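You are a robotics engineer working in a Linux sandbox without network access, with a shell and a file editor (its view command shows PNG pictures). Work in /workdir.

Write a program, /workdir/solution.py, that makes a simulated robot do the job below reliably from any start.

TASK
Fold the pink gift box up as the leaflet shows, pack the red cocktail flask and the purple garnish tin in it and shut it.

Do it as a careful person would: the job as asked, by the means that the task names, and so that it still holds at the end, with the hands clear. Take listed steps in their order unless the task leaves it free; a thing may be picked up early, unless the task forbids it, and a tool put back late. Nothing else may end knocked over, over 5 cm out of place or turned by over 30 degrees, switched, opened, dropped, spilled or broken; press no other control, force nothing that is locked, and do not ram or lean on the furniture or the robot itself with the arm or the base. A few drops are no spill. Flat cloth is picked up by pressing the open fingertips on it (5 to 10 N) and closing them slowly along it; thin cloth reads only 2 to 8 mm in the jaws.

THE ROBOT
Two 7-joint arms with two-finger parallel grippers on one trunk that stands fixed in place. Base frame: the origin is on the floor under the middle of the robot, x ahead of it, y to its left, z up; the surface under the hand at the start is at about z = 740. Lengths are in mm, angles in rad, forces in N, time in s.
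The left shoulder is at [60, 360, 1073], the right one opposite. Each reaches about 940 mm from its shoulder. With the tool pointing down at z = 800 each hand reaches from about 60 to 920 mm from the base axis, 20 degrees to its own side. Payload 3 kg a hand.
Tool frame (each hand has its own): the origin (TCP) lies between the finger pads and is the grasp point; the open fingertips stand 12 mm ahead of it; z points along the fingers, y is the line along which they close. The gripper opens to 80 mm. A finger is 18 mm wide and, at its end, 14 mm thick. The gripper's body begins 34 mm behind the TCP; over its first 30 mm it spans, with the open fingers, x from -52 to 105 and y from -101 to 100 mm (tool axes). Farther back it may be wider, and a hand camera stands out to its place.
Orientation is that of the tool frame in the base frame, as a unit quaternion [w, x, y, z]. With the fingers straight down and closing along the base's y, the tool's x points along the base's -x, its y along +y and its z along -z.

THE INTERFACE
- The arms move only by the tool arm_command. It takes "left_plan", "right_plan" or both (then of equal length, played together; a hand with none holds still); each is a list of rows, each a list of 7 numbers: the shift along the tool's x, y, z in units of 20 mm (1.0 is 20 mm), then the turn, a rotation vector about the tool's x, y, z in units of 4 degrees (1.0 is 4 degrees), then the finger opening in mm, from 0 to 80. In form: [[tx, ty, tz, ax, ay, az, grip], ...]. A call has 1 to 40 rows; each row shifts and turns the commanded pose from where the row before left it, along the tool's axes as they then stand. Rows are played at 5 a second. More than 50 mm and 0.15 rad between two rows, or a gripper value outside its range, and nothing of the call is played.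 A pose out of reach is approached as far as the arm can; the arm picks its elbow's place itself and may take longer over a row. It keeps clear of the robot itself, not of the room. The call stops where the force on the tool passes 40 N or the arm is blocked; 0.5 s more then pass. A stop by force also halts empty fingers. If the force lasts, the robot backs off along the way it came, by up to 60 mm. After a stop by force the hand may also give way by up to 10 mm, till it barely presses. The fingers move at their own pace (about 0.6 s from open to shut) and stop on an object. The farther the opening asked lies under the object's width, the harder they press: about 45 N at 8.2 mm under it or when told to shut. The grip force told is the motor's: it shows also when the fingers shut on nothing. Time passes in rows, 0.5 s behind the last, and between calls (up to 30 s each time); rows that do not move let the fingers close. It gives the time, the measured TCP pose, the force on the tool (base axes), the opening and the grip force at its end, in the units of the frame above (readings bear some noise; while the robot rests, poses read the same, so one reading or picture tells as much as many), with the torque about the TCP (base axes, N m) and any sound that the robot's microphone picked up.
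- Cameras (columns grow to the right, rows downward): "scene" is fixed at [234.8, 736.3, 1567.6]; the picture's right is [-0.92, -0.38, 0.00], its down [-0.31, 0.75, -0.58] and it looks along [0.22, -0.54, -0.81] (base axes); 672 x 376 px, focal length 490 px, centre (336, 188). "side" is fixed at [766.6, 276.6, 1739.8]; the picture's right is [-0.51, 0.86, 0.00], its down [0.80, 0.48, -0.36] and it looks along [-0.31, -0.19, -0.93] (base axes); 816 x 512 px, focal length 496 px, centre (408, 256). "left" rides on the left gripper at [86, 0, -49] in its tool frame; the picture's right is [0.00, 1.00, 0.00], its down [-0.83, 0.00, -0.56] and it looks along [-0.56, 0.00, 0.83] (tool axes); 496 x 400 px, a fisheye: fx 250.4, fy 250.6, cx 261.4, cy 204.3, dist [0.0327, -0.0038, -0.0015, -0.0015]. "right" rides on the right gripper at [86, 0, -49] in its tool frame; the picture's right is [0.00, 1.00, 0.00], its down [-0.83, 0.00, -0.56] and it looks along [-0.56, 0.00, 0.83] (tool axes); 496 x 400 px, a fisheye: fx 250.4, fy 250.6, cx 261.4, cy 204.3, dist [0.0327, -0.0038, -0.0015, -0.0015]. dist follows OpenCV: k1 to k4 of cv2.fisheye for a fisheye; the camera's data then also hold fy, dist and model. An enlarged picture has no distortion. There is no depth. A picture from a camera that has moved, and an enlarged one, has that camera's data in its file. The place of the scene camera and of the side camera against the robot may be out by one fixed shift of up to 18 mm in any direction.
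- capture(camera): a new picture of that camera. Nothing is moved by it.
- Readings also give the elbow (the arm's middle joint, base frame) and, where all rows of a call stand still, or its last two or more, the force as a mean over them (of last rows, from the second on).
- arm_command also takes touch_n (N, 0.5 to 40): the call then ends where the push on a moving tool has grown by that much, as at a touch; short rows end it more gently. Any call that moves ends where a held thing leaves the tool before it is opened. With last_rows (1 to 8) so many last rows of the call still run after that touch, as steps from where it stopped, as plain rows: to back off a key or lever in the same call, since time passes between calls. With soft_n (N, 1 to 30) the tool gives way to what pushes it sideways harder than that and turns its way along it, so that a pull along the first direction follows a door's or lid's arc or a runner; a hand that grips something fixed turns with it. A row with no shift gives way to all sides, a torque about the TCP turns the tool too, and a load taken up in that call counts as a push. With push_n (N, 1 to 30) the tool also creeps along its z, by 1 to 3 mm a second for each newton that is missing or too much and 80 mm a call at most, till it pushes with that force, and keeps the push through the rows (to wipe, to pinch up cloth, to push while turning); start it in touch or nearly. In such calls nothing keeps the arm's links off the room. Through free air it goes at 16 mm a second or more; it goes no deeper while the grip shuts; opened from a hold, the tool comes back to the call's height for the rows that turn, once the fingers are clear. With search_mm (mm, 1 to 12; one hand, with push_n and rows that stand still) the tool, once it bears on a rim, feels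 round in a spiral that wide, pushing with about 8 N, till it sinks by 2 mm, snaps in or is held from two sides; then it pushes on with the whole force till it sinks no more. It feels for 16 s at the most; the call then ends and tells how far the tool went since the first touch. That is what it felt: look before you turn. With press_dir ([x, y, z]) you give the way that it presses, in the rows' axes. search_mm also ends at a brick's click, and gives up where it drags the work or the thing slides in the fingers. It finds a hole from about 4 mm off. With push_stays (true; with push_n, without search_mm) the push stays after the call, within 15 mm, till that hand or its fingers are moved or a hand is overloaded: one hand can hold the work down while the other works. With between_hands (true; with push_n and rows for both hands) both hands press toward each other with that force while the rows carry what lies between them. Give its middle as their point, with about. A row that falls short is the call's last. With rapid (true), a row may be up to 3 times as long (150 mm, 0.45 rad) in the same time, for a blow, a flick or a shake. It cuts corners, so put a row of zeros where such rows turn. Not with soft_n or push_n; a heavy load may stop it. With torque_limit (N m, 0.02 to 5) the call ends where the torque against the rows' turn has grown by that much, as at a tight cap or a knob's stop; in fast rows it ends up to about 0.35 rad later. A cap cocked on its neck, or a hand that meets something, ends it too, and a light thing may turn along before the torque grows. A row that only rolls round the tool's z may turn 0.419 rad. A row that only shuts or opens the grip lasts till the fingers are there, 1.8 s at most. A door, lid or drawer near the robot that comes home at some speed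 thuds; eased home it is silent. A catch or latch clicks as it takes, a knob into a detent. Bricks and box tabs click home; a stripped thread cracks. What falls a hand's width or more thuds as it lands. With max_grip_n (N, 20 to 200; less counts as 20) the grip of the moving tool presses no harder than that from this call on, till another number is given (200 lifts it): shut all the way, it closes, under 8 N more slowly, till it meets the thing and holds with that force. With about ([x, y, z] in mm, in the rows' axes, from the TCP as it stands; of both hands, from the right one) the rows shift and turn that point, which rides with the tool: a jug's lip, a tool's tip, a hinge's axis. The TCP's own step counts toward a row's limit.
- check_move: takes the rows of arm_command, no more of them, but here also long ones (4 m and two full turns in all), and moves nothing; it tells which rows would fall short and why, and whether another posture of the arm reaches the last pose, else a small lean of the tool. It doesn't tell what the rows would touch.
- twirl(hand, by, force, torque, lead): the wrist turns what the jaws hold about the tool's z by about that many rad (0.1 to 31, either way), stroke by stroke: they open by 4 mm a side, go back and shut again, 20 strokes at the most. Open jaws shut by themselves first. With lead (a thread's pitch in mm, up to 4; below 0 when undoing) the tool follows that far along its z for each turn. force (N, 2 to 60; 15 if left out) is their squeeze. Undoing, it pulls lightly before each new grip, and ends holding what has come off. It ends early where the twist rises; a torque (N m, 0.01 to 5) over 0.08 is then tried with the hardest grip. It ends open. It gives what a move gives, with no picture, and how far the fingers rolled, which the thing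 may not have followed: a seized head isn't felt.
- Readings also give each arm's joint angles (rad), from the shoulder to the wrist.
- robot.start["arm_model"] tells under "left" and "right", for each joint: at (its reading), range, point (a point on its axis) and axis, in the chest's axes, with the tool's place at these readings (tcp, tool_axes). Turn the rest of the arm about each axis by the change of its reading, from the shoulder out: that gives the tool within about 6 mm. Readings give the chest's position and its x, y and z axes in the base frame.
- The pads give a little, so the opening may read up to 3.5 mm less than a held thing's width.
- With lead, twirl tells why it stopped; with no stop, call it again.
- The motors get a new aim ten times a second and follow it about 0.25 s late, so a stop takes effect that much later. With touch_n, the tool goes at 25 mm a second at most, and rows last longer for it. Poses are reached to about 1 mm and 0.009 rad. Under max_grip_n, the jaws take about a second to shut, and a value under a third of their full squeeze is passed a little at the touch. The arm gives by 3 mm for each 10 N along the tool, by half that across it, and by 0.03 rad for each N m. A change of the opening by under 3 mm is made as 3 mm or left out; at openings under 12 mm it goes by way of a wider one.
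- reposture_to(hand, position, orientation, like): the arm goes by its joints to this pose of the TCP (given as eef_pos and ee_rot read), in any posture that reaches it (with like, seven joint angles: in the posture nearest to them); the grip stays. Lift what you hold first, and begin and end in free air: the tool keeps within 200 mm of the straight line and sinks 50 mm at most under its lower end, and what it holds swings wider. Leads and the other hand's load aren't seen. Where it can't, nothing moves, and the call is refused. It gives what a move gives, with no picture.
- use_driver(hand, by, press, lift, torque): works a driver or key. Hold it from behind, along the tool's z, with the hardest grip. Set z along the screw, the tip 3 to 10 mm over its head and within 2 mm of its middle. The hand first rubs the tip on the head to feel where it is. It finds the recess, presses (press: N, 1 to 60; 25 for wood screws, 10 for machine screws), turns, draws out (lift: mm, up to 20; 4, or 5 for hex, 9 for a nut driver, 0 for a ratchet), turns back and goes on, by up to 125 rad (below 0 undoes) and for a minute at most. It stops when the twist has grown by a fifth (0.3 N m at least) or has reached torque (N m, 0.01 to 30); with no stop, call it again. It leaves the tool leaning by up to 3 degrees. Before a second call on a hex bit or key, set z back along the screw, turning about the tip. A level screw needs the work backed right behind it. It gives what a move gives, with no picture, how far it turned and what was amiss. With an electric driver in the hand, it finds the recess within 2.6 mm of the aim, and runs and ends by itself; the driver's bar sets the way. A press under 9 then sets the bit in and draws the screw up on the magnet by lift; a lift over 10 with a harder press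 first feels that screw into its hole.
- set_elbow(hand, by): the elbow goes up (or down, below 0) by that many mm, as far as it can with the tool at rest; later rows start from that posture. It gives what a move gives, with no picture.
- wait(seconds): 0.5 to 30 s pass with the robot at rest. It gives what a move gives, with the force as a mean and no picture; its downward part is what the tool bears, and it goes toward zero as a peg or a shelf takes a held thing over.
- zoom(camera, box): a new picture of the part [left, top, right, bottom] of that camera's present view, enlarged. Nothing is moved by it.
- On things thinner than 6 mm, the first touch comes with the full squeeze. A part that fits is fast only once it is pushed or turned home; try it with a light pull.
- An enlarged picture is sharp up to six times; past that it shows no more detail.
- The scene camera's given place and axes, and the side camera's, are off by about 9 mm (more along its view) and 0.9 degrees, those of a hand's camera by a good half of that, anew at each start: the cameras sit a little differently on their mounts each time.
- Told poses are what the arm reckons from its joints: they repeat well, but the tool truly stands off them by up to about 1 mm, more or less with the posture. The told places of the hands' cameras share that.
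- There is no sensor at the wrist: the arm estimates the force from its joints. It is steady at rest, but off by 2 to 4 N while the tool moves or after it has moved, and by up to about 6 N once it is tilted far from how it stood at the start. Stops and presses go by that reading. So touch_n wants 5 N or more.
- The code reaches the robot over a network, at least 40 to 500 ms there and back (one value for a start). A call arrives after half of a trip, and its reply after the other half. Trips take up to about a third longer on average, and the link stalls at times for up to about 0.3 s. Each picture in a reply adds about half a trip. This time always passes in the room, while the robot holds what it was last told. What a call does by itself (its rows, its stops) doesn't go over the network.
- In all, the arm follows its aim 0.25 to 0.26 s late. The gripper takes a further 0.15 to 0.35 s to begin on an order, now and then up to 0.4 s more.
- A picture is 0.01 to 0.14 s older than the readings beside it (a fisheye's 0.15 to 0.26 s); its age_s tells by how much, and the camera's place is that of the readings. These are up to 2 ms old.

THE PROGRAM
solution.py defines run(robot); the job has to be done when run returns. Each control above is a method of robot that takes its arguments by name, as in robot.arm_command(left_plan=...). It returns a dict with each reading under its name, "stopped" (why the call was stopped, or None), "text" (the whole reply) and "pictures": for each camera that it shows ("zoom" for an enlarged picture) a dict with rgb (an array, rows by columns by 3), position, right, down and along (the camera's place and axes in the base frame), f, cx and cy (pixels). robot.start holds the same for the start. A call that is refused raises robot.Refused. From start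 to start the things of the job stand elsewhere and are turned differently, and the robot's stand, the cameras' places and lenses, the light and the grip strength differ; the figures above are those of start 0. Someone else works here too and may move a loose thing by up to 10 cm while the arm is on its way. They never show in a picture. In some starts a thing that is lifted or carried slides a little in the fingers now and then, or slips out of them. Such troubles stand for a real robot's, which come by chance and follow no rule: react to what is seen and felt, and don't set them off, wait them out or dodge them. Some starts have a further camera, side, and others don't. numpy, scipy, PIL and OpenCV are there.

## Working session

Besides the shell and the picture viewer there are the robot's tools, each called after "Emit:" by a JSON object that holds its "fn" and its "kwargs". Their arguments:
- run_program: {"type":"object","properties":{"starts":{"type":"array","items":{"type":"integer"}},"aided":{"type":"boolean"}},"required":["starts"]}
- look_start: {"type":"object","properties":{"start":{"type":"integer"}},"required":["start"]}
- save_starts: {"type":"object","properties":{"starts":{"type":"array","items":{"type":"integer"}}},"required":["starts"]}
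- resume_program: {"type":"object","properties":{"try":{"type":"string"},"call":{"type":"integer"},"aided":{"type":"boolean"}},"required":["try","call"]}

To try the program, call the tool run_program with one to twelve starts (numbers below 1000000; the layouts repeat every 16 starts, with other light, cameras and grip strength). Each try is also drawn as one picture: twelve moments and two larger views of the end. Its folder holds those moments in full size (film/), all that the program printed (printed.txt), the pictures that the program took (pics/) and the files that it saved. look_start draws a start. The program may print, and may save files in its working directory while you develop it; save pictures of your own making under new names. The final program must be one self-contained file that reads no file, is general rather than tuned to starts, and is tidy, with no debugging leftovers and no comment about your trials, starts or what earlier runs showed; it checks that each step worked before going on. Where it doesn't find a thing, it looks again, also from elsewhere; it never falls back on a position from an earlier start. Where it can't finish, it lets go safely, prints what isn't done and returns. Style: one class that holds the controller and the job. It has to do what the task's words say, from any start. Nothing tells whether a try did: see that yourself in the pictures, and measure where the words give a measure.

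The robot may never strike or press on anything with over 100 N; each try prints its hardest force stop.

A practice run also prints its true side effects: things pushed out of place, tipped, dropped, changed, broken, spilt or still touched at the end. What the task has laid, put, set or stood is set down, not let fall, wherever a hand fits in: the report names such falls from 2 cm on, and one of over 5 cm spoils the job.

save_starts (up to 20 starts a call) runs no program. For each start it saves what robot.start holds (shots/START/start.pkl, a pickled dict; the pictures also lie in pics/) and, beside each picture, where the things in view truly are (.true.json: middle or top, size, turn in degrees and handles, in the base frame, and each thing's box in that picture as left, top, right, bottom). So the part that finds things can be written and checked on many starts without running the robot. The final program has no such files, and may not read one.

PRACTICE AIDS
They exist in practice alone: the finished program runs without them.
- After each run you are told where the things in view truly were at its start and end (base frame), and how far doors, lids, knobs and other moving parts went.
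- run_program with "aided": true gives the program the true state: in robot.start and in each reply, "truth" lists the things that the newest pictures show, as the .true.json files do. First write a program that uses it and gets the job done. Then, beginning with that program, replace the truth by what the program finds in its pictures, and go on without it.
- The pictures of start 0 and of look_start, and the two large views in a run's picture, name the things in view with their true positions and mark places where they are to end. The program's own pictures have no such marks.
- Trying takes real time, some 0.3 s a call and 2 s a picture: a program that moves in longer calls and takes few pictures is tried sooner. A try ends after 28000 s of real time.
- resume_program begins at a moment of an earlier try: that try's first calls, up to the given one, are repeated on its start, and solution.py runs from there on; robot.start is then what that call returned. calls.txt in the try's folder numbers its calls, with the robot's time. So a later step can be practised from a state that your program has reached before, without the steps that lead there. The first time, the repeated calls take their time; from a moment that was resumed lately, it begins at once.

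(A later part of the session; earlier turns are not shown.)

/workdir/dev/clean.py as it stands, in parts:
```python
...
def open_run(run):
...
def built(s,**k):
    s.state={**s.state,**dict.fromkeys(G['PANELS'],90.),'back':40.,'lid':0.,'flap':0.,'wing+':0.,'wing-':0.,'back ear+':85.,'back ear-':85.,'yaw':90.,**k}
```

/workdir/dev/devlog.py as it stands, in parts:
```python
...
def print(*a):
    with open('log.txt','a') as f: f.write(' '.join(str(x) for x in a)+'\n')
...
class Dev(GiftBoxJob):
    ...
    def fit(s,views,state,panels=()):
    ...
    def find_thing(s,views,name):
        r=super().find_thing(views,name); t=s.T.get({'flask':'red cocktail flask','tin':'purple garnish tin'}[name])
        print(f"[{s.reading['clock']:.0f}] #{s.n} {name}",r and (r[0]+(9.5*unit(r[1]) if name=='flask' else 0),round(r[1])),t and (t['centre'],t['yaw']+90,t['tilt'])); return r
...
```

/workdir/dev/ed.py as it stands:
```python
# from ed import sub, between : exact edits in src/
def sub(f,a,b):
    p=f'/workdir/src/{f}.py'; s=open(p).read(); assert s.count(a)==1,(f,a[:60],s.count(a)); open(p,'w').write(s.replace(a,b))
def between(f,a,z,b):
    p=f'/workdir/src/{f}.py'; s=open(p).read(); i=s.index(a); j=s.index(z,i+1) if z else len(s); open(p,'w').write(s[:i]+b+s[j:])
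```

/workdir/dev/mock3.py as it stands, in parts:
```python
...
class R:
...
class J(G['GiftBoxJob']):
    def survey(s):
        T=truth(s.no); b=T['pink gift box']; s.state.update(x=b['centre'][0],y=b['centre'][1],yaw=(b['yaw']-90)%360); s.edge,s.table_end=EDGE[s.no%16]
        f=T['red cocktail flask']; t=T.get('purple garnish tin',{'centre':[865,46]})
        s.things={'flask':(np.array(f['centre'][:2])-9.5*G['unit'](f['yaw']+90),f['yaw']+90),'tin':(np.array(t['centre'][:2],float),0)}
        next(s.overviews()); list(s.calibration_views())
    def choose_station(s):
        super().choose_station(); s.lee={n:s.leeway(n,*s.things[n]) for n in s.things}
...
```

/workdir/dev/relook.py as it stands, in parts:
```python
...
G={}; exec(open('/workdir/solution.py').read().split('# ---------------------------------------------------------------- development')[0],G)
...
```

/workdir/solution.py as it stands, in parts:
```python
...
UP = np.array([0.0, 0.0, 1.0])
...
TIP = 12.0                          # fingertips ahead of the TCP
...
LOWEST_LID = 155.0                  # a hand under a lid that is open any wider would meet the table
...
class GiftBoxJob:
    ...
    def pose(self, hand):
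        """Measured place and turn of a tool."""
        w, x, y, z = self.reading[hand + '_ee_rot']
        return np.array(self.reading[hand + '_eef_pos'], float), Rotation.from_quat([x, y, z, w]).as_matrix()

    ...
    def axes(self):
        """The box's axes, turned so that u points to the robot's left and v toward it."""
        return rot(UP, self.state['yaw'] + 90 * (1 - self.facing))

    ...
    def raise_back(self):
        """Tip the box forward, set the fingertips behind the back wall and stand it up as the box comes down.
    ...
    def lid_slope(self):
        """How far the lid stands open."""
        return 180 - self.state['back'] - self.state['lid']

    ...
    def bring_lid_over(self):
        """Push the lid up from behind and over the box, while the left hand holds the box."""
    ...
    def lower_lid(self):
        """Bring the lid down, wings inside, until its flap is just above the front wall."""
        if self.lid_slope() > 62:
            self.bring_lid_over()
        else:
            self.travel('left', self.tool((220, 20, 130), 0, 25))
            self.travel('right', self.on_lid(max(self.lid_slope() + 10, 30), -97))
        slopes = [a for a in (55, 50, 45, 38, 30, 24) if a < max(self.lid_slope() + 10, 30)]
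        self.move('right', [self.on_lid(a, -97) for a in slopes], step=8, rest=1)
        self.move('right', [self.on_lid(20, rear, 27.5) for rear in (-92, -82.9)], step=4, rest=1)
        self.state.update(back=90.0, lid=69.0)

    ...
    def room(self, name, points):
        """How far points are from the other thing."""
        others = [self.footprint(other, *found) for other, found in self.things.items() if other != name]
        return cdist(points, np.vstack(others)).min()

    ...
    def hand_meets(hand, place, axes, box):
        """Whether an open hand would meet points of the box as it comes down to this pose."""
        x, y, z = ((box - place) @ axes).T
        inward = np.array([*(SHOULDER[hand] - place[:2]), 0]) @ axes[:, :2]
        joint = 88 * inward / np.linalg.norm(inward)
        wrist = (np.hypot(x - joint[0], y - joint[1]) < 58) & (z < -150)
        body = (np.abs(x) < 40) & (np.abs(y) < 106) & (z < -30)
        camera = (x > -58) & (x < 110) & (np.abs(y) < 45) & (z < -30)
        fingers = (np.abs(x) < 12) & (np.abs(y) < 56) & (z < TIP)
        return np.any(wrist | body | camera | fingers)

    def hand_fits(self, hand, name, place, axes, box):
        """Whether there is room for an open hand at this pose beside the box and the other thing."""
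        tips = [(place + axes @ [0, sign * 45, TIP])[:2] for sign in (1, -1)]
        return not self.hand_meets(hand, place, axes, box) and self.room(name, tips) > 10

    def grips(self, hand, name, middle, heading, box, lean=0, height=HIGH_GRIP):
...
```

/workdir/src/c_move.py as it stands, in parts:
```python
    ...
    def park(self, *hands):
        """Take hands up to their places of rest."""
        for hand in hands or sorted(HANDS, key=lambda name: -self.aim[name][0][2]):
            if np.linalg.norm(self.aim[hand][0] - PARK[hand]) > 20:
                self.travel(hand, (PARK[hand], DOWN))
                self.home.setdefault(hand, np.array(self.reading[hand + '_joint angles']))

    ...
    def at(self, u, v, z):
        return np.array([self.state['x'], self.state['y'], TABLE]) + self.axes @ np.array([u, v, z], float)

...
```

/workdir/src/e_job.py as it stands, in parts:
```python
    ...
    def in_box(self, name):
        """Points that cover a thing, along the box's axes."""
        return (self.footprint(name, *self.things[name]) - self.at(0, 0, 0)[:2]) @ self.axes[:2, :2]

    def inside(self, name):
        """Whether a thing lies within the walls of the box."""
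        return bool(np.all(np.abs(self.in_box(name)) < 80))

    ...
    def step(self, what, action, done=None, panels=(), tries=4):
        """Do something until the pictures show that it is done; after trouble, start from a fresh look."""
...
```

```bash
cd /workdir && cat dev/snap.py; cat dev/devlog.py | head -60; cat src/build.sh; sed -n '595,660p' runs/087_start176/calls.txt | cut -c1-150; grep -n "^PITCH\|^BALANCE" src/a_head.py
```

```text
# snap.py RUN [n] [UPTO] : list snaps, or build solution.py that goes on from snap n; prints the call number for resume_program
import sys,pickle,glob,base64,subprocess,re
d=glob.glob(f'/workdir/runs/{sys.argv[1]}*')[0]; looks,snaps,rec=pickle.load(open(d+'/dev.pkl','rb'))
if len(sys.argv)<3:
    for n,(st,what,_) in snaps.items(): print(n,st,what,[round(r['r']['clock'],1) for r in rec if r['n']<=n][-1:])
    sys.exit()
n=int(sys.argv[2]); st,what,b=snaps[n]
open('/tmp/snap.py','w').write(f"SNAP={base64.b64encode(b)!r}; FROM={st}; UPTO={sys.argv[3] if len(sys.argv)>3 else 99}\n")
subprocess.run(['/workdir/src/build.sh','dev/devlog.py','/tmp/snap.py'])
t=[r['r']['clock'] for r in rec if r['n']<=n][-1]; print(d,what,'last move at',t)
L=open(d+'/calls.txt').read().splitlines()
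for l in L:
    m=re.findall(r'[\d.]+',l)
    if len(m)>1 and t-0.5<float(m[1])<t+4: print(l[:100])


# ---------------------------------------------------------------- development wrapper
import pickle, base64, traceback, time
np.set_printoptions(precision=1, suppress=True, linewidth=220)
def print(*a):
    with open('log.txt','a') as f: f.write(' '.join(str(x) for x in a)+'\n')
TN={'front':'front wall','rim':'wall top','inner':'inner wall','back':'back wall','lid':'lid','flap':'lid flap'}
for _s,_w in ((1,'right'),(-1,'left')):
    TN.update({part('side',_s):f'{_w} side',part('wing',_s):f'{_w} lid wing',part('front ear',_s):f'{_w} front ear',part('back ear',_s):f'{_w} back ear'})
PIV={'pink gift box':((0,0),[]),'left side':((0,-76.5),[]),'right side':((0,76.5),[]),'front wall':((81.5,0),[]),'back wall':((-81.5,0),[]),
 'lid':((-134.5,0),['back wall']),'lid flap':((-287.5,0),['back wall','lid']),'wall top':((134.5,0),['front wall']),'inner wall':((141.3,0),['front wall','wall top'])}
SNAP=None; FROM=0; UPTO=99; TRACE=False
KEEP=('elbows','home','aim','opening','holder','pinching','clicks','cast','state','edge','table_end','station','things','packed')
def short(n): return ''.join(w[0] for w in n.rstrip('+-').split())+(n[-1] if n[-1] in '+-' else n[1])
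class Dev(GiftBoxJob):
    def __init__(s,robot):
        s.n=0; s.T={}; s.fresh=set(); s.looks=[]; s.snaps={}; s.pics={}; s.stage=0; s.rec=[]
        super().__init__(robot)
        if SNAP:
            d=pickle.loads(base64.b64decode(SNAP)); s.n=d.pop('n'); s.__dict__.update(d); s.state.setdefault('tipped',0.0); s.state.setdefault('pitch',0.0)
    def call(s,control,**k):
        s.n+=1; r=super().call(control,**k); t=r.get('truth')
        if t:
            if isinstance(t,dict): t=t['things']
            t={x['name'].replace('pink gift box ',''):x for x in t}; s.T.update(t); s.fresh=set(t)
        if control=='check_move':
            s.why=[v for q,v in r.items() if 'short' in q]
            if s.why: print('     check',str(s.why)[:170])
        elif control!='capture':
            s.rec.append(dict(n=s.n,control=control,who='/'.join(f.name for f in traceback.extract_stack() if f.name not in ('call','play','move','<lambda>','step','fold_step','run','_f','<module>'))[-60:],hands=[h for h in HANDS if h+'_plan' in k or k.get('hand')==h],r={q:v for q,v in r.items() if q not in ('pictures','truth','text')},aim=dict(s.aim),state=dict(s.state),truth=s.true_state(),ttext=s.true_text(),things={q:s.T[q] for q in s.fresh if 'flask' in q or 'tin' in q}))
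            for l in r['text'].split('\n'):
                if not l.startswith(('clock','left_','right_','chest','left joints','right joints','stops so far','hardest')): print(f'  NOTE #{s.n} {traceback.extract_stack()[-4].name}/{traceback.extract_stack()[-5].name}:',l[:200])
            if TRACE and s.station is not None:
                B=s.axes.T; print(f'      #{s.n}',*[f"{h[0]}{B@(s.pose(h)[0]-s.at(0,0,0))} F{B@s.force(h)} g{s.width(h):.1f}" for h in HANDS if h+'_plan' in k],s.true_text())
        return r
    def capture(s,hand):
        v=super().capture(hand); v['n']=s.n; return v
    def true_state(s):
        if 'pink gift box' not in s.T: return None
        A=[];Q=[]; b=s.T['pink gift box']
        for n,(p,par) in PIV.items():
            if n in s.fresh and all(q in s.fresh and abs(s.T[q]['now'])<3 for q in par): A.append(p); Q.append(s.T[n].get('pivot',s.T[n]['centre'])[:2])
        if len(A)<3: c,yaw=b['centre'][:2],b['yaw']-90
        else:
            A,Q=np.array(A,float),np.array(Q,float); a,q=A-A.mean(0),Q-Q.mean(0)
            yaw=np.degrees(np.arctan2((a[:,0]*q[:,1]-a[:,1]*q[:,0]).sum(),(a*q).sum())); c=Q.mean(0)-rot(UP,yaw)[:2,:2]@A.mean(0)
        return {'x':c[0],'y':c[1],'yaw':yaw%360,**{n:s.T[t]['now'] for n,t in TN.items() if t in s.fresh}}
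    def true_text(s):
        t=s.true_state()
        return '' if not t else f"T({t['x']:.0f},{t['y']:.0f},{t['yaw']:.0f}) "+' '.join(f'{short(n)}{t[n]:.0f}' for n in TN if abs(t.get(n,0))>3)
    def refine(s,*a,**k):
        r=super().refine(*a,**k); s.q=r[2:]; return r
    def fit(s,views,state,panels=()):
        r=super().fit(views,state,panels); t=s.true_state(); st=traceback.extract_stack()
        who=[f.name for f in st if f.name not in ('fit','observe','look','approach')][-1]
        s.looks.append(dict(n=[(v['n'],v['hand']) for v in views],prior=dict(state),panels=panels,result=r and dict(r),truth=t,cast=dict(s.cast),who=who))
        o=f"[{s.reading['clock']:.0f}] #{s.n} {who} {views[0]['hand'][0]} n{s.q[0]} {s.q[1]:.2f}"
        if r is None: o+=' FAILED '+s.true_text()
        else:
#!/bin/bash
# build.sh [dev files...]
cd /workdir; cat src/a_head.py src/a2_init.py src/b_see.py src/b2_things.py src/c_move.py src/d_hold.py src/e_job.py "$@" > solution.py
python3 -m pyflakes solution.py 2>/dev/null; python3 -c "compile(open('solution.py').read(),'s','exec')" && wc -l solution.py
595 1014.0 s arm_command
596 1014.3 s capture
597 1015.6 s reposture_to
598 1016.5 s reposture_to
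599 1017.4 s reposture_to
600 1018.4 s reposture_to
601 1019.3 s reposture_to
602 1020.2 s reposture_to
603 1021.1 s reposture_to
604 1021.3 s check_move
605 1025.2 s arm_command
606 1025.5 s check_move
607 1025.7 s check_move
608 1028.8 s arm_command
609 1029.0 s capture
610 1030.5 s arm_command
611 1032.0 s arm_command
612 1032.2 s check_move
613 1034.8 s arm_command
614 1035.7 s arm_command
615 1037.2 s arm_command
616 1038.5 s arm_command
617 1039.9 s reposture_to
618 1040.1 s check_move
619 1043.4 s arm_command
620 1043.7 s capture
621 1046.3 s reposture_to
622 1046.6 s check_move
623 1048.9 s arm_command
624 1049.1 s capture
625 1050.8 s reposture_to
626 1051.0 s check_move
627 1053.3 s arm_command
628 1054.6 s reposture_to
629 1054.8 s check_move
630 1059.0 s arm_command
631 1060.7 s arm_command
632 1060.9 s capture
633 1061.2 s capture
634 1066.0 s check_move
635 1070.0 s arm_command
636 1070.2 s capture
637 1070.8 s check_move
638 1074.7 s arm_command
639 1074.9 s capture
640 1076.4 s arm_command
641 1078.0 s arm_command
642 1079.1 s arm_command
643 1080.2 s arm_command
644 1080.4 s capture
645 1080.8 s capture
646 1082.9 s arm_command
647 1084.4 s arm_command
648 1085.9 s arm_command
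649 1086.2 s check_move
650 1090.1 s arm_command
651 1091.5 s reposture_to
652 1091.7 s check_move
653 1095.7 s arm_command
654 1097.4 s arm_command
655 1097.6 s capture
656 1097.9 s capture
657 1100.7 s check_move
658 1104.7 s arm_command
659 1104.9 s capture
660 1106.5 s reposture_to
42:PITCH = 42.0                        # how far the box is tipped forward to get behind its back wall
43:BALANCE = 28.0                      # the tilt at which the open lid weighs as much as the rest of the box
```

```bash
cd /workdir && cat dev/clean.py; ls runs/087_start176; ls runs/087_start176/pics | tail -40; cat /tmp/snap.py 2>/dev/null | cut -c1-1500
```

```text
# clean.py: helpers to look again at the pictures of a clean run. open_run(RUN) -> (s, F, view)
import sys,pickle,glob,json,os,numpy as np,cv2
sys.path.insert(0,'/workdir/dev')
from PIL import Image
from relook import G,R,draw
def pic(f):
    p={k:np.array(v) if isinstance(v,list) else v for k,v in json.load(open(f[:-3]+'json')).items()}; p['rgb']=np.array(Image.open(f).convert('RGB')); return p
def tool(p):
    A=np.column_stack([p[k] for k in('right','down','along')])@np.array([[0,1,0],[-.83,0,-.56],[-.56,0,.83]]); U,_,V=np.linalg.svd(A); A=U@V
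    return p['position']-A@[86,0,-49],A
class J(G['GiftBoxJob']):
    def refine(s,*a,**k):
        r=super().refine(*a,**k); s.q=r[2:]; return r
def open_run(run):
    d=glob.glob(f'/workdir/runs/{run}*')[0]
    caps=[int(l.split()[0]) for l in open(d+'/calls.txt') if l.strip().endswith('capture')]
    files=[f for f in sorted(glob.glob(d+'/pics/*.png'),key=lambda f:int(os.path.basename(f).split('_')[0])) if not os.path.basename(f).startswith('000')]
    F=dict(zip(caps,files)); s=J(R)
    def view(f,other):
        s.pose=lambda h: other; return s.make_view(f.split('_')[-1][:-4],pic(f))
    V=[view(f,tool(pic(files[i^1]))) for i,f in enumerate(files[:10])]
    loose={'x':20.,'y':20.,'yaw':5.,**G['MOUNT']}
    s.state=s.refine(V[2:],s.search_table(V[:2],s.state),loose,(20,14,9,5,3,3))[0]
    s.edge,s.table_end=s.find_table(V[:6])
    return s,F,view
def built(s,**k):
    s.state={**s.state,**dict.fromkeys(G['PANELS'],90.),'back':40.,'lid':0.,'flap':0.,'wing+':0.,'wing-':0.,'back ear+':85.,'back ear-':85.,'yaw':90.,**k}
calls.txt
film
film.png
pics
printed.txt
solution.py
689_left.json
689_left.png
690_right.json
690_right.png
693_right.json
693_right.png
696_left.json
696_left.png
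702_right.json
702_right.png
703_right.json
703_right.png
713_left.json
713_left.png
714_right.json
714_right.png
717_right.json
717_right.png
721_left.json
721_left.png
726_right.json
726_right.png
727_right.json
727_right.png
738_left.json
738_left.png
739_right.json
739_right.png
743_right.json
743_right.png
747_left.json
747_left.png
752_right.json
752_right.png
753_right.json
753_right.png
763_left.json
763_left.png
764_right.json
764_right.png
SNAP=b'gASVQwsAAAAAAAB9lCiMAW6USwCMBmVsYm93c5R9lCiMBGxlZnSURz/TMzMzMzMzjAVyaWdodJRHP7mZmZmZmZp1jARob21llH2UjAdvcGVuaW5nlH2UKIwEbGVmdJRHQFQAAAAAAACMBXJpZ2h0lEdAVAAAAAAAAHWMBmhvbGRlcpROjAhwaW5jaGluZ5SJjAZjbGlja3OUSwKMBGNhc3SUfZQojARsZWZ0lIwWbnVtcHkuX2NvcmUubXVsdGlhcnJheZSMBnNjYWxhcpSTlIwFbnVtcHmUjAVkdHlwZZSTlIwCZjSUiYiHlFKUKEsDjAE8lE5OTkr/////Sv////9LAHSUYkMEOoOGPJSGlFKUaBRoGkMESLDYPpSGlFKUhpSMBXJpZ2h0lGgUaBpDBPX/Az2UhpRSlGgUaBpDBCON6j6UhpRSlIaUdYwFc3RhdGWUfZQojAF4lGgUaBeMAmY4lImIh5RSlChLA2gbTk5OSv////9K/////0sAdJRiQwgCzFyidzCBQJSGlFKUjAF5lGgUaDFDCKyqOU3QnmZAlIaUUpSMA3lhd5RoFGgxQwjzTqVsIIdWQJSGlFKUjARiYXNllGgUaDFDCAAAAAAAgFZAlIaUUpSMBWZyb250lGgUaDFDCEDjP3SqRFZAlIaUUpSMA3JpbZRoFGgxQwh0RCy+UIFWQJSGlFKUjAVpbm5lcpRoFGgxQwhNN4sE/IBWQJSGlFKUjARiYWNrlGgUaDFDCC2nydZcykBAlIaUUpSMA2xpZJRoFGgxQwhGI2+jOlnZv5SGlFKUjARmbGFwlGgUaDFDCJ5TkdHGFEhAlIaUUpSMBXNpZGUrlGgUaDFDCJGg/tdsl1ZAlIaUUpSMBXdpbmcrlGgUaDFDCOXuxfkTvFZAlIaUUpSMCmZyb250IGVhciuUaBRoMUMIuyEG+UeBVkCUhpRSlIwJYmFjayBlYXIrlGgUaDFDCOmgIHKkZVVAlIaUUpSMBXNpZGUtlGgUaDFDCLEk5lLRn1ZAlIaUUpSMBXdpbmctlGgUaDFDCDPBo8zXX1dAlIaUUpSMCmZyb250IGVhci2UaBRoMUMIAAAAAACAVkCUhpRSlIwJYmFjayBlYXItlGgUaDFDCCZSVMsXulRAlIaUUpSMBGxlZnSUSwCGlGgUaDFDCLAY4Vec6ea/lIaUUpRoeksBhpRoFGgxQwgQBTOLihLvv5SGlFKUaHpLAoaUaBRoMUMIMI4ko52ZBMCUhpRSlGh6SwOGlGgUaDFDCCjoq8HSceC/lIaUUpRoeksEhpRoFGgxQwhoYhVNKKfgv5SGlFKUaHpLBYaUaBRoMUMIco7HuRXp0r+UhpRSlIwFcmlnaHSUSwCGlGgUaDFDCC0fLJanHeM/lIaUUpRok0sBhpRoFGgxQwjr1KJUYF77v5SGlFKUaJNLAoaUaBRoMUMIWTqiWgwcEECUhpRSlGiTSwOGlGgUaDFDCN8+oRAAx7I/l

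def _pack(s,name):
    if not hasattr(s,'once'): s.once=1; raise RuntimeError('slipped')
    GiftBoxJob.pack(s,name)
Dev.pack=_pack
```

```bash
cd /workdir/dev && cat > /tmp/e1.py <<'EOF'
import sys; sys.path.insert(0,'/workdir/dev')
from ed import *
sub('e_job','''        """Whether there is room for an open hand at this pose beside the box and the other thing."""
        tips = [(place + axes @ [0, sign * 45, TIP])[:2] for sign in (1, -1)]
        return not self.hand_meets(hand, place, axes, box) and self.room(name, tips) > 10
''','''        """Whether an open hand can come straight down to this pose beside the box and the other thing."""
        tips = [(place + axes @ [0, sign * 45, TIP])[:2] for sign in (1, -1)]
        heights = range(0, 200, 30) if axes[2, 2] > -0.99 else [0]      # a leaning hand may reach in under the lid
        return (not any(self.hand_meets(hand, place + UP * height, axes, box) for height in heights)
                and self.room(name, tips) > 10)
''')
sub('e_job','''"""Whether an open hand would meet points of the box as it comes down to this pose."""''','''"""Whether an open hand at this pose, or the arm behind it, would meet points of the box."""''')
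sub('d_hold','''        if self.lid_slope() > 62:
            self.bring_lid_over()
''','''        if self.lid_slope() > LOWEST_LID - 2:
            self.raise_back()
        if self.lid_slope() > 62:
            self.bring_lid_over()
''')
EOF
python3 /tmp/e1.py && cd .. && src/build.sh && sed -n 60,200p dev/devlog.py | cut -c1-260; cat src/a2_init.py; grep -n "def lid_slope" -A4 src/*.py; sed -n '570,596p' runs/087_start176/calls.txt | tr '\n' ';'
```

```text
1826 solution.py
        else:
            o+=f" ({r['x']:.0f},{r['y']:.0f},{r['yaw']:.0f})"
            if t: o+=f" e{np.array([r['x']-t['x'],r['y']-t['y'],(r['yaw']-t['yaw']+180)%360-180])}"
            if r['pitch']: o+=f" PITCH{r['pitch']:.1f}"
            o+=' '+' '.join(f"{short(n)}{r[n]:.0f}"+(f"/{t[n]:.0f}" if t and n in t else '') for n in TN if n in panels or (t and n in t and abs(t[n]-r[n])>6))
        print(o); return r
    def find_thing(s,views,name):
        r=super().find_thing(views,name); t=s.T.get({'flask':'red cocktail flask','tin':'purple garnish tin'}[name])
        print(f"[{s.reading['clock']:.0f}] #{s.n} {name}",r and (r[0]+(9.5*unit(r[1]) if name=='flask' else 0),round(r[1])),t and (t['centre'],t['yaw']+90,t['tilt'])); return r
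    def step(s,what,action,done=None,panels=(),tries=4):
        if done is None or not done():
            s.snaps[s.n]=(s.stage,what,pickle.dumps({'n':s.n,**{k:getattr(s,k) for k in KEEP}})); print(f'== #{s.n} {what}'); s.save()
        return super().step(what,action,done,panels,tries)
    def choose_station(s):
        super().choose_station(); t=s.true_state(); r=s.state
        print('edge',s.edge,s.table_end,'station',s.station,'pose',np.array([r[k] for k in POSE]),t and np.array([r[k]-t[k] for k in POSE]),'mount',np.array([r[k] for k in MOUNT]))
    def save(s): pickle.dump((s.looks,s.snaps,s.rec),open('dev.pkl','wb'))
for _i,_n in enumerate(('prepare','fold_sides','fold_ears','fold_front','fold_back','pack_things','shut_box')):
    def _f(s,_i=_i,_n=_n):
        if FROM<=_i<=UPTO: s.stage=_i; getattr(GiftBoxJob,_n)(s)
    setattr(Dev,_n,_f)
def run(robot):
    d=Dev(robot)
    try: d.run()
    except Exception: print(traceback.format_exc())
    print('END',d.reading['clock'],d.true_text()); d.save()
class GiftBoxJob:
    """Sees with the two hand cameras, moves both arms and does the job step by step.

    One hand holds the card while the other folds a panel. Card springs back, so
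    panels are bent past their place and held there for a while.
    """

    def __init__(self, robot):
        self.robot = robot
        self.reading = robot.start
        self.aim = {hand: self.pose(hand) for hand in HANDS}
        self.opening = {hand: float(np.clip(self.reading[hand + '_gripper_width'], 0, 80)) for hand in HANDS}
        self.elbows = dict(ELBOW_OUT)
        self.home = {}              # each arm's joint angles at its place of rest
        self.holder = None          # the hand that holds the card
        self.pinching = False       # whether it does so by the near side wall, or by pressing
        self.clicks = self.tries = 0
        self.cast = {}              # the table's colour in each camera
        self.state = dict.fromkeys([*POSE, *PANELS, *MOUNT, 'tipped', 'pitch'], 0.0)
        self.edge = self.table_end = self.station = None
        self.things = {}            # middle and heading of the flask and the tin
        self.packed = {}            # where they lie in the box
        self.panel_map = np.zeros((280, 540), np.float32)
        for index, panel in enumerate(PANELS.values()):
            cv2.fillPoly(self.panel_map, [np.rint(panel[3] + MAP_ORIGIN - 0.5).astype(np.int32)], index + 1)

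src/d_hold.py:457:    def lid_slope(self):
src/d_hold.py-458-        """How far the lid stands open."""
src/d_hold.py-459-        return 180 - self.state['back'] - self.state['lid']
src/d_hold.py-460-
src/d_hold.py-461-    def on_lid(self, slope, rear=None, lean=25.0):
570 974.0 s arm_command;571 974.2 s capture;572 974.5 s check_move;573 976.6 s arm_command;574 976.8 s check_move;575 980.7 s arm_command;576 981.1 s capture;577 981.5 s check_move;578 981.8 s check_move;579 987.7 s arm_command;580 987.9 s capture;581 988.3 s check_move;582 990.2 s arm_command;583 990.4 s capture;584 992.5 s arm_command;585 994.0 s arm_command;586 995.1 s arm_command;587 995.4 s check_move;588 1002.7 s arm_command;589 1002.9 s capture;590 1004.1 s arm_command;591 1007.6 s arm_command;592 1009.1 s arm_command;593 1011.0 s arm_command;594 1012.5 s arm_command;595 1014.0 s arm_command;596 1014.3 s capture;
```

```bash
cd /workdir && cat > /tmp/mk.py <<'EOF'
import sys,base64,pickle; sys.path.insert(0,'/workdir/dev')
from clean import *
s,F,view=open_run('087_start176')
far=(np.array([440.,400,1040]),G['DOWN'])
built(s,x=451.,y=153.,flap=47.,**{'wing+':90.,'wing-':90.})
v=view(F[596],far)
s.state['back']=5.
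st=s.fit([v],s.state,('back','lid')); print({k:round(st[k],1) for k in ('x','y','yaw','back','lid')}); s.state=st
s.state['back']=33.; s.state['lid']=0.
s.station=np.array([s.edge+91,153.])
th={n:s.find_thing([v],n) for n in G['THINGS']}; print(th,s.edge,s.table_end)
s.things=th
d=dict(n=596,elbows=s.elbows,home={},holder=None,pinching=False,clicks=2,cast=s.cast,state=s.state,edge=s.edge,table_end=s.table_end,station=s.station,things=th,packed={n:s.in_box(n) for n in th if th[n]})
open('/tmp/snap.py','w').write(f"SNAP={base64.b64encode(pickle.dumps(d))!r}; FROM=6; UPTO=99\n")
EOF
python3 /tmp/mk.py && src/build.sh dev/devlog.py /tmp/snap.py
```

```text
{'x': np.float64(434.7), 'y': np.float64(180.6), 'yaw': np.float64(91.7), 'back': np.float64(2.7), 'lid': np.float64(-0.9)}
{'flask': (array([424., 197.]), np.float64(360.0)), 'tin': (array([436., 136.]), np.float64(270.0))} 360.0 -280.0
1912 solution.py
```

Emit:
{"fn": "resume_program", "kwargs": {"try": "087_start176", "call": 596, "aided": true}}

```text
start 176: the program ran to its end; ended at 1276 s after 143 calls; force stops 0; side effects: none; picture: runs/088_start176/film.png
truly, at the start (base frame, mm): pink gift box middle [458.0, 306.0, 741.0], turned -176.0 degrees; red cocktail flask middle [666.0, -131.0, 749.0], turned -35.0 degrees; pink gift box inside top [458.0, 304.0, 743.0], turned -176.0 degrees; purple garnish tin middle [408.0, -93.0, 748.0], turned 162.0 degrees; pink gift box left front ear middle [553.0, 421.0, 741.0], turned to -0.0 degrees (shut 90.0, open 0.0); pink gift box front wall middle [450.0, 414.0, 741.0], turned to -0.0 degrees (shut 90.0, open 0.0); pink gift box wall top middle [448.0, 444.0, 741.0], turned to -0.0 degrees (shut 90.0, open 0.0); pink gift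 box inner wall middle [446.0, 473.0, 741.0], turned to -0.0 degrees (shut 90.0, open 0.0); pink gift box left side middle [561.0, 314.0, 741.0], turned to -0.0 degrees (shut 90.0, open 0.0); pink gift box right front ear middle [348.0, 406.0, 741.0], turned to -0.0 degrees (shut 90.0, open 0.0); leaflet middle [780.0, 341.0, 873.0], turned -88.0 degrees; pink gift box lid flap middle [481.0, -3.0, 741.0], turned to 0.0 degrees (shut 90.0, open 0.0); pink gift box right side middle [355.0, 298.0, 741.0], turned to -0.0 degrees (shut 90.0, open 0.0); pink gift box left lid wing middle [567.0, 99.0, 741.0], turned to 0.0 degrees (shut 90.0, open 0.0); pink gift box left back ear middle [569.0, 206.0, 741.0], turned to 0.0 degrees (shut 90.0, open 0.0); pink gift box back wall middle [466.0, 198.0, 741.0], turned to -0.0 degrees (shut 90.0, open 0.0)
truly, at the end (base frame, mm): pink gift box middle [452.0, 173.0, 741.0], turned -177.0 degrees; red cocktail flask middle [449.0, 219.0, 752.0], turned -87.0 degrees; pink gift box inside top [452.0, 171.0, 743.0], turned -177.0 degrees; purple garnish tin middle [452.0, 166.0, 751.0], turned 25.0 degrees; pink gift box wall top middle [448.0, 251.0, 795.0], turned to 88.0 degrees (shut 90.0, open 0.0); pink gift box lid flap middle [448.0, 243.0, 784.0], turned to 90.3 degrees (shut 90.0, open 0.0); pink gift box front wall middle [448.0, 254.0, 768.0], turned to 89.5 degrees (shut 90.0, open 0.0); pink gift box left front ear middle [495.0, 253.0, 768.0], turned to 89.6 degrees (shut 90.0, open 0.0); pink gift box inner wall middle [448.0, 247.0, 769.0], turned to 91.3 degrees (shut 90.0, open 0.0); pink gift box right front ear middle [401.0, 249.0, 768.0], turned to 89.6 degrees (shut 90.0, open 0.0); pink gift box back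 wall middle [456.0, 90.0, 768.0], turned to 87.3 degrees (shut 90.0, open 0.0); pink gift box right back ear middle [408.0, 92.0, 768.0], turned to 89.4 degrees (shut 90.0, open 0.0); pink gift box left back ear middle [503.0, 97.0, 768.0], turned to 89.4 degrees (shut 90.0, open 0.0); blue almond dish middle [550.0, 765.0, 754.0], turned -90.0 degrees; pink gift box lid middle [452.0, 165.0, 800.0], turned to 88.4 degrees (shut 90.0, open 0.0); leaflet middle [780.0, 341.0, 873.0], turned -88.0 degrees
truly, parts that move: pink gift box left front ear turns from 90 (shut) to 0 (open) degrees: -0 at the start, -0 to 140.9 on the way, 89.6 at the end; pink gift box front wall turns from 90 (shut) to 0 (open) degrees: -0 at the start, -0.9 to 90.6 on the way, 89.5 at the end; pink gift box wall top turns from 90 (shut) to 0 (open) degrees: -0 at the start, -0.1 to 97.8 on the way, 88 at the end; pink gift box inner wall turns from 90 (shut) to 0 (open) degrees: -0 at the start, -0 to 107.5 on the way, 91.3 at the end; pink gift box left side turns from 90 (shut) to 0 (open) degrees: -0 at the start, -0 to 133.6 on the way, 89.1 at the end; pink gift box right front ear turns from 90 (shut) to 0 (open) degrees: -0 at the start, -0 to 140.4 on the way, 89.6 at the end; pink gift box lid flap turns from 90 (shut) to 0 (open) degrees: 0 at the start, 0 to 112.4 on the way, 90.3 at the end; pink gift box right side turns from 90 (shut) to 0 (open) degrees: -0 at the start, -0 to 126.5 on the way, 89.6 at the end
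```

```bash
cd /workdir && cat runs/088_start176/log.txt | cut -c1-220
```

```text
== #596 shut the lid
[1029] #609 pinch_side l n47 0.80 (435,180,92) e[ 0.7 -2.2 -0.2] ba33/4
[1043] #620 square_up l n79 1.00 (449,155,90) e[-0.5 -1.4 -0.2] s+90/90
[1053] #630 clamp r n165 0.65 FAILED T(450,157,90) fr90 ri91 in88 fl47 s+90 w+91 fe+90 be+81 s-89 w-93 fe-90
shut the lid: the box does not look as it should
[1065] #639 find_box l n262 0.85 (450,155,90) e[-0.1 -1.7 -0. ] ba2/5 li1/-3 fl45/47 s+90
[1065] #639 find_box l n262 0.85 (450,155,91) e[-0.1 -1.5  0.2] ba0/5 li3/-3 fl46/47 s+87
[1080] #645 rock r n160 0.98 (449,156,90) e[-0.2 -0.6  0. ] ba0/5 li3/-3
[1080] #646 clamp r n160 0.98 (449,156,90) e[-0.4 -0.6  0.1] li3/-3 s+91
[1086] #651 pinch_side l n87 0.92 (449,155,90) e[-0.2 -1.6 -0.3] li3/-3
[1091] #656 clamp r n160 0.98 (449,156,91) e[-0.6 -0.6  0.2] li3/-3
[1102] #663 rock r n162 0.99 (450,155,91) e[-0.4 -0.9  0.2] ba2/6
[1102] #664 clamp r n161 0.98 (450,156,91) e[-0.5 -0.8  0.2] s+91/90
[1105] #667 pinch_side l n52 0.95 (451,154,91) e[ 0.8 -2.6  1.2] 
[1110] #672 clamp r n149 0.99 (451,157,92) e[-0.7 -0.7  0.3] 
[1120] #677 raise_back r n100 0.93 (451,160,91) e[  0.4 -20.4   0.2] PITCH43.8 ba2/10
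[1189] #694 raise_back r n252 0.98 (453,159,92) e[ 0.4 -1.1 -0.2] ba35/35
[1189] #695 clamp r n246 0.98 (453,159,92) e[ 0.4 -1.1 -0.2] s+90/90
[1195] #699 pinch_side l n103 0.97 (453,157,93) e[ 0.6 -2.8  0.7] 
[1201] #704 clamp r n215 0.97 (454,161,93) e[ 0.1 -0.7 -0.3] 
[1201] #705 bring_lid_over r n213 0.98 (454,161,93) e[ 0.  -0.5 -0.2] ba33/35 li1 fl47/47
[1226] #715 tuck_flap l n91 0.99 (452,171,93) e[-0.2 -1.7 -0.3] li66/66 be+84/90
[1262] #730 shut_lid r n180 0.98 (452,172,93) e[ 0.3 -0.8  0. ] ba89 li87/88
The box is folded, packed and shut.
END 1275.8 T(452,173,93) fr90 ri88 in91 ba87 li88 fl90 fe+90 be+89 fe-90 be-89
```

View /workdir/runs/088_start176/film.png

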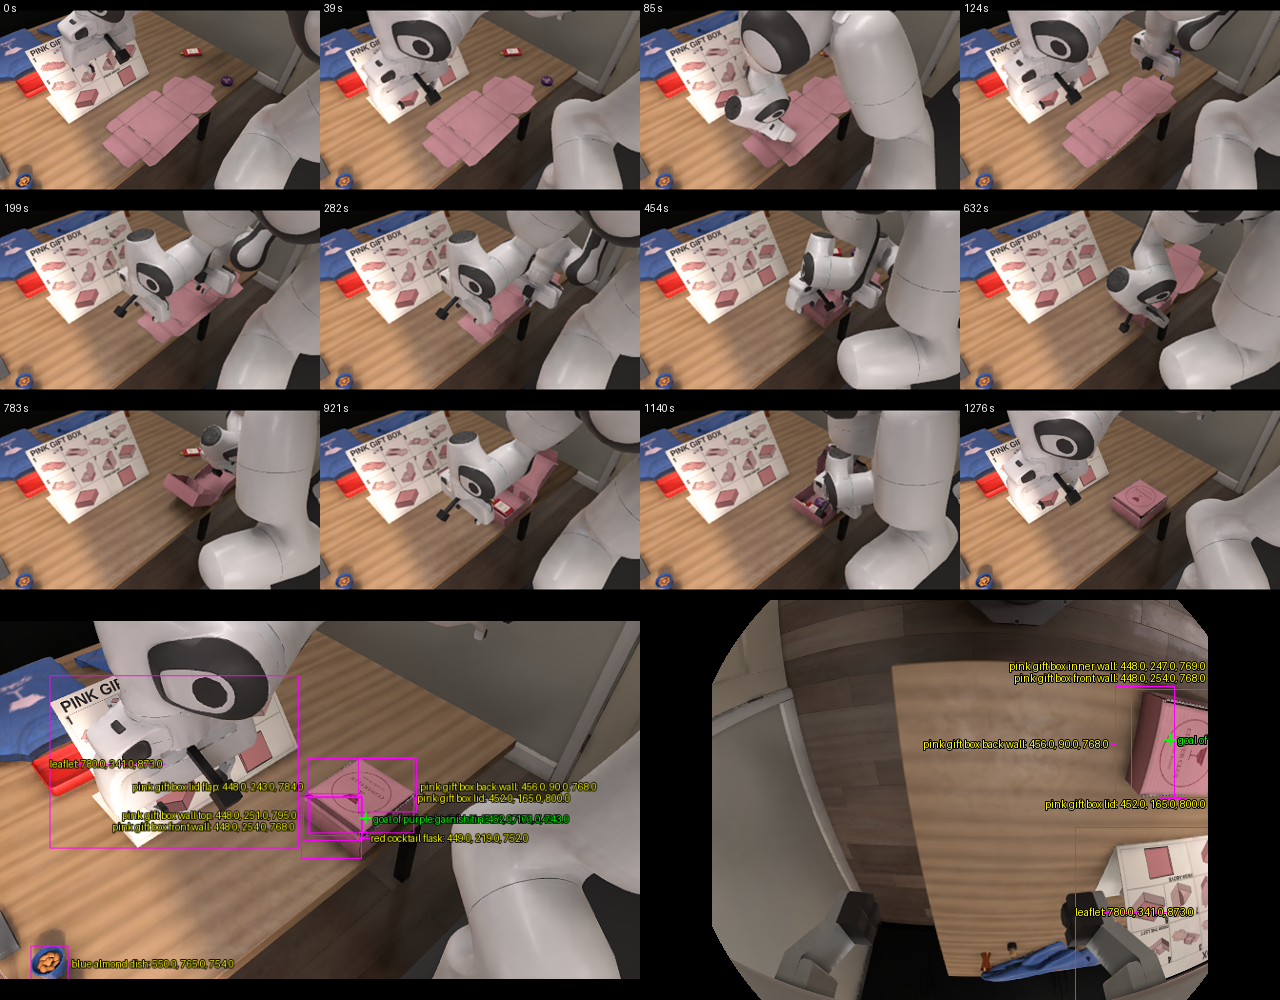

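```bash
cd /workdir && src/build.sh; nproc; (timeout 200 python3 dev/fallen.py tin 0 > /tmp/f1.txt 2>&1 &) ; timeout 200 python3 dev/mock3.py 3 7 8 2>&1 | grep -v 'hand-hand.*short 0\|r7$' | cut -c1-200; sleep 20; cat /tmp/f1.txt
```

```text
1826 solution.py
2
   haul flask right z 45 45 45 45 45 45 45 45 45 18 leaflet None from [-307.  103.] turn 0
   put right flask [ 760. -135.  755.] 167 False False
   haul tin left z 45 45 45 45 45 45 45 45 45 21 leaflet None from [-305. -130.] turn 0
   put left tin [758. -44. 758.] 0 False False
   haul flask right z 45 45 45 125 145 145 145 145 145 145 145 145 145 145 145 145 145 85 leaflet None from [-315. -212.] turn 13
   haul tin right z 45 45 145 145 145 145 145 145 145 145 145 145 145 145 145 145 145 85 leaflet None from [-225. -210.] turn -90
The box is folded, packed and shut.
START 3 {'flask': -95, 'tin': 161} calls 618 time 999 [551.  180.3] reposture (69, 6)
  fold_ear                                        6 motor-motor    sw[12, -8] short 0 lim 0.26 l4
  crease_flap/fold                               16 cam-hand       sw[15, 4] short 0 lim 0.55 r4
   haul tin right z 45 45 45 45 45 45 45 45 45 18 leaflet None from [-399.  -91.] turn 0
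   put right tin [ 720. -190.  755.] 0 False False
   haul flask right z 45 45 45 45 45 45 45 45 45 18 leaflet None from [-247. -235.] turn 0
   put right flask [ 800. -100.  755.] 60 False False
   haul flask right z 45 45 45 125 145 145 145 145 145 145 145 145 145 145 145 145 145 85 leaflet None from [-261. -199.] turn -60
   haul tin right z 45 45 165 165 165 165 165 165 165 165 165 165 165 165 165 165 165 85 leaflet None from [-351. -119.] turn -90
The box is folded, packed and shut.
START 7 {'flask': 17, 'tin': -24} calls 526 time 911 [601.   160.99] reposture (44, 6)
  fold_ear                                        4 motor-motor    sw[13, -7] short 0 lim 0.44 l4
  crease_flap/fold                               16 cam-hand       sw[15, 5] short 0 lim 0.57 l7
   haul flask right z 45 45 45 45 45 45 45 45 45 18 leaflet 311 from [-277.  209.] turn 0
   put right flask [ 720. -200.  755.] -48 False False
   haul tin right z 45 45 45 45 45 45 45 45 45 20 leaflet 297 from [-443.  -68.] turn 0
   put right tin [ 618. -220.  757.] 0 False False
   haul flask right z 45 45 45 125 125 145 145 145 145 145 145 145 145 145 145 145 145 85 leaflet 99 from [-365. -219.] turn 48
   haul tin right z 45 45 165 165 165 165 165 165 165 165 165 165 165 165 165 165 165 85 leaflet 113 from [-386. -118.] turn -90
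The box is folded, packed and shut.
START 8 {'flask': -34, 'tin': 227} calls 558 time 945 [501.  165.3] reposture (64, 6)
  fold_ear                                        8 motor-motor    sw[5, -9] short 0 lim 0.14 l4
  crease_flap/fold                               16 cam-hand       sw[13, 2] short 0 lim 0.38 r4
tin station [451.  150.3] edge 360 -280
       -120  -60    0   60  120  180  240  300  360  420
  400     R    R    R    #    #    #    #    R -110  110
  460     R    R  190    #    #    #    #    R    R  110
```

```bash
cd /workdir && head -12 dev/mock3.py | cut -c1-200; grep -n "solution" dev/*.py | cut -c1-160 | head; sleep 45; cat /tmp/f1.txt
```

```text
# kinematic stand-in with joints and arm-arm clearance:  mock3.py [-v] starts...
import sys,pickle,json,traceback,numpy as np
sys.path.insert(0,'/workdir/dev')
from arm import *
G={}; exec(open('/workdir/solution.py').read(),G); G['print']=print
V='-v' in sys.argv
np.set_printoptions(precision=2,suppress=True,linewidth=200)
H=('left','right')
EDGE={0:(360,-280),1:(410,-280),2:(410,-325),3:(460,-225),4:(510,-425),5:(460,-430),6:(410,-280),7:(510,-230),8:(410,-280),9:(460,-370),10:(460,-330),11:(410,-425),12:(360,-425),13:(360,-330),14:(460,
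def truth(s):
    import glob; T={}
    for f in glob.glob(f'/workdir/shots/{s}/pics/*.true.json'):
dev/mock.py:1:# kinematic stand-in to catch slips in solution.py before a real try
dev/mock.py:28:r=R(); runpy.run_path('/workdir/solution.py')['run'](r); print('mock ok',r.n,round(r.s['clock']))
dev/mock2.py:1:# kinematic stand-in: catches slips in solution.py
dev/mock2.py:4:G={}; exec(open('/workdir/solution.py').read(),G); G['print']=print
dev/mock3.py:5:G={}; exec(open('/workdir/solution.py').read(),G); G['print']=print
dev/pic.py:4:G={}; exec(open('/workdir/solution.py').read().split('# ---------------------------------------------------------------- development')[0],G)
dev/refit2.py:5:src=open('/workdir/solution.py').read().split('# ---------------------------------------------------------------- development')[0]
dev/relook.py:5:G={}; exec(open('/workdir/solution.py').read().split('# ---------------------------------------------------------------- development')[0],G)
dev/snap.py:1:# snap.py RUN [n] [UPTO] : list snaps, or build solution.py that goes on from snap n; prints the call number for resume_program
dev/things.py:8:S=[mk('/tmp/old_solution.py'),mk('/workdir/solution.py')]
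tin station [451.  150.3] edge 360 -280
       -120  -60    0   60  120  180  240  300  360  420
  400     R    R    R    #    #    #    #    R -110  110
  460     R    R  190    #    #    #    #    R    R  110
  520     R  110  190    #    #    #    #    0    0    0
  580     .  110  110  190 -190 -110 -110    0    0    0
```

```bash
cd /workdir && pkill -f fallen.py; cat /tmp/f1.txt | tail -4; cat > /tmp/f2.py <<'EOF'
import sys,copy,io,contextlib; sys.path.insert(0,'/workdir/dev')
from mock3 import *
sq=J.square_up
def _sq(s,*a):
    print('   square_up',a); sq(s,*a)
J.square_up=_sq; r=R('0'); j=J(r); j.no=0; J.leaflet=lambda s,w:None
with contextlib.redirect_stdout(io.StringIO()):
    j.survey(); j.choose_station(); j.park()
j.state.update({**G['OPEN_BOX'],'back':35.,'x':j.station[0],'y':j.station[1],'yaw':90.}); r.log=[]
for p in ((578,-90),(460,-120),(400,-60),(520,-120)):
    print('==',p); k=copy.deepcopy(j); p=np.array(p,float); name='tin'
    k.things={'flask':(k.at(20,9,0)[:2],0.),'tin':(p,0.)}; k.packed={'flask':k.in_box('flask')}
    pk=k.pack
    def once():
        if k.tries==0: raise RuntimeError('slip')
        pk(name)
    try: k.step('p',once,lambda:k.inside(name),tries=4)
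    except RuntimeError as e: print(e)
EOF
timeout 100 python3 /tmp/f2.py 2>&1 | cut -c1-160; grep -n "def square_up" -A32 src/d_hold.py; grep -n "^CRAMPED\|^REACH" src/a_head.py
```

```text
  460     R    R  190    #    #    #    #    R    R  110
  520     R  110  190    #    #    #    #    0    0    0
  580     .  110  110  190 -190 -110 -110    0    0    0
  640     .    .    .    .    .    .    0    0    0    0
== (578, -90)
p: slip
   square_up (110,)
   haul tin right z 45 45 45 45 45 45 45 45 45 18 leaflet None from [-350. -127.] turn 0
   put right tin [ 590. -130.  755.] 0 True True
   square_up ()
   haul tin right z 145 145 145 145 145 145 145 145 145 145 145 145 145 145 145 145 145 85 leaflet None from [-280. -139.] turn -90
== (460, -120)
p: slip
   square_up (110,)
   haul tin right z 45 45 45 45 45 45 45 45 45 18 leaflet None from [-380.   -9.] turn 0
   put right tin [ 460. -160.  755.] 0 True True
   square_up ()
p: the tin is out of reach
   square_up (110,)
   haul tin right z 45 45 45 45 45 45 45 45 45 18 leaflet None from [-420.   -9.] turn 0
   put right tin [ 460. -160.  755.] 0 True True
   square_up ()
p: the tin is out of reach
   square_up (190,)
   haul tin right z 45 45 45 45 45 45 45 45 45 18 leaflet None from [-500.   -9.] turn 0
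   put right tin [ 460. -160.  755.] 0 True True
   square_up ()
p: the tin is out of reach
could not p
== (400, -60)
p: slip
   square_up (110,)
   haul tin right z 45 45 45 45 45 45 45 45 45 18 leaflet None from [-320.   51.] turn 0
   put right tin [ 420. -160.  755.] 0 True True
   square_up ()
p: the tin is out of reach
   square_up (190,)
   haul tin right z 45 45 45 45 45 45 45 45 45 18 leaflet None from [-500.   31.] turn 0
   put right tin [ 420. -160.  755.] 0 True True
   square_up ()
p: the tin is out of reach
   square_up (110,)
   haul tin right z 45 45 45 45 45 45 45 45 45 18 leaflet None from [-420.   31.] turn 0
   put right tin [ 420. -160.  755.] 0 True True
   square_up ()
p: the tin is out of reach
could not p
== (520, -120)
p: slip
   square_up (110,)
   haul tin right z 45 45 45 45 45 45 45 45 45 18 leaflet None from [-380.  -69.] turn 0
   put right tin [ 520. -160.  755.] 0 True True
   square_up ()
p: the tin is out of reach
   square_up (110,)
   haul tin right z 45 45 45 45 45 45 45 45 45 18 leaflet None from [-420.  -69.] turn 0
   put right tin [ 520. -160.  755.] 0 True True
   square_up ()
p: the tin is out of reach
   square_up (190,)
   haul tin right z 45 45 45 45 45 45 45 45 45 18 leaflet None from [-500.  -69.] turn 0
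   put right tin [ 520. -160.  755.] 0 True True
   square_up ()
p: the tin is out of reach
could not p
86:    def square_up(self, shift=0.0):
87-        """Slide the box by its near side wall to the place where both arms can work on it."""
88-        def askew():
89-            return 180 - 90 * self.facing - self.state['yaw'] % 360
90-        goal = np.array([*self.station, TABLE]) + [0, shift, 0]
91-        for _ in range(3):
92-            off = np.abs([*(goal - self.at(0, 0, 0))[:2], askew()]) / [11, 13, 4]
93-            if off.max() < (2 if self.state['tipped'] else 1):
94-                return
95-            self.release()
96-            self.rock(False)
97-            angle = max(self.state[self.side(1)], 56)
98-            holds = [('right', -55, 180, 0), ('right', -60, 180, -15)]
99-            holds.insert(0 if angle > 66 else 2, ('left', 0, 0, 0))
100-            first = self.tries % 2 if self.state['back'] < 8 else 0     # a raised lid is in the right hand's way
101-            for hand, u, azimuth, lean in holds[first:] + holds[:first]:
102-                self.park(OTHER[hand])
103-                over, pinch = (self.astride(u, azimuth, angle, radius, lean) for radius in (107, 47))
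104-                place, axes = self.swung(pinch, self.at(0, 0, 0), UP, askew())
105-                way = next(self.routes(hand, over, 36)) + [pinch, (place + goal - self.at(0, 0, 0), axes)]
106-                if self.feasible((hand, way)):
107-                    break
108-            else:
109-                raise RuntimeError('neither hand can bring the box to its place')
110-            self.pinch_side(hand, u, azimuth, lean=lean)
111-            self.carry(hand, self.at(0, 0, 0), goal, askew())
112-            self.release()
113-            self.look(hand, self.side(1))
114-        raise RuntimeError('the box does not come to its place')
115-
116-    def turn_round(self):
117-        """Lift the blank by a side wall and turn it so that its lid lies to the right."""
118-        self.square_up()
24:CRAMPED, REACH = 345.0, 785.0       # an upright hand works between these distances from its shoulder
```

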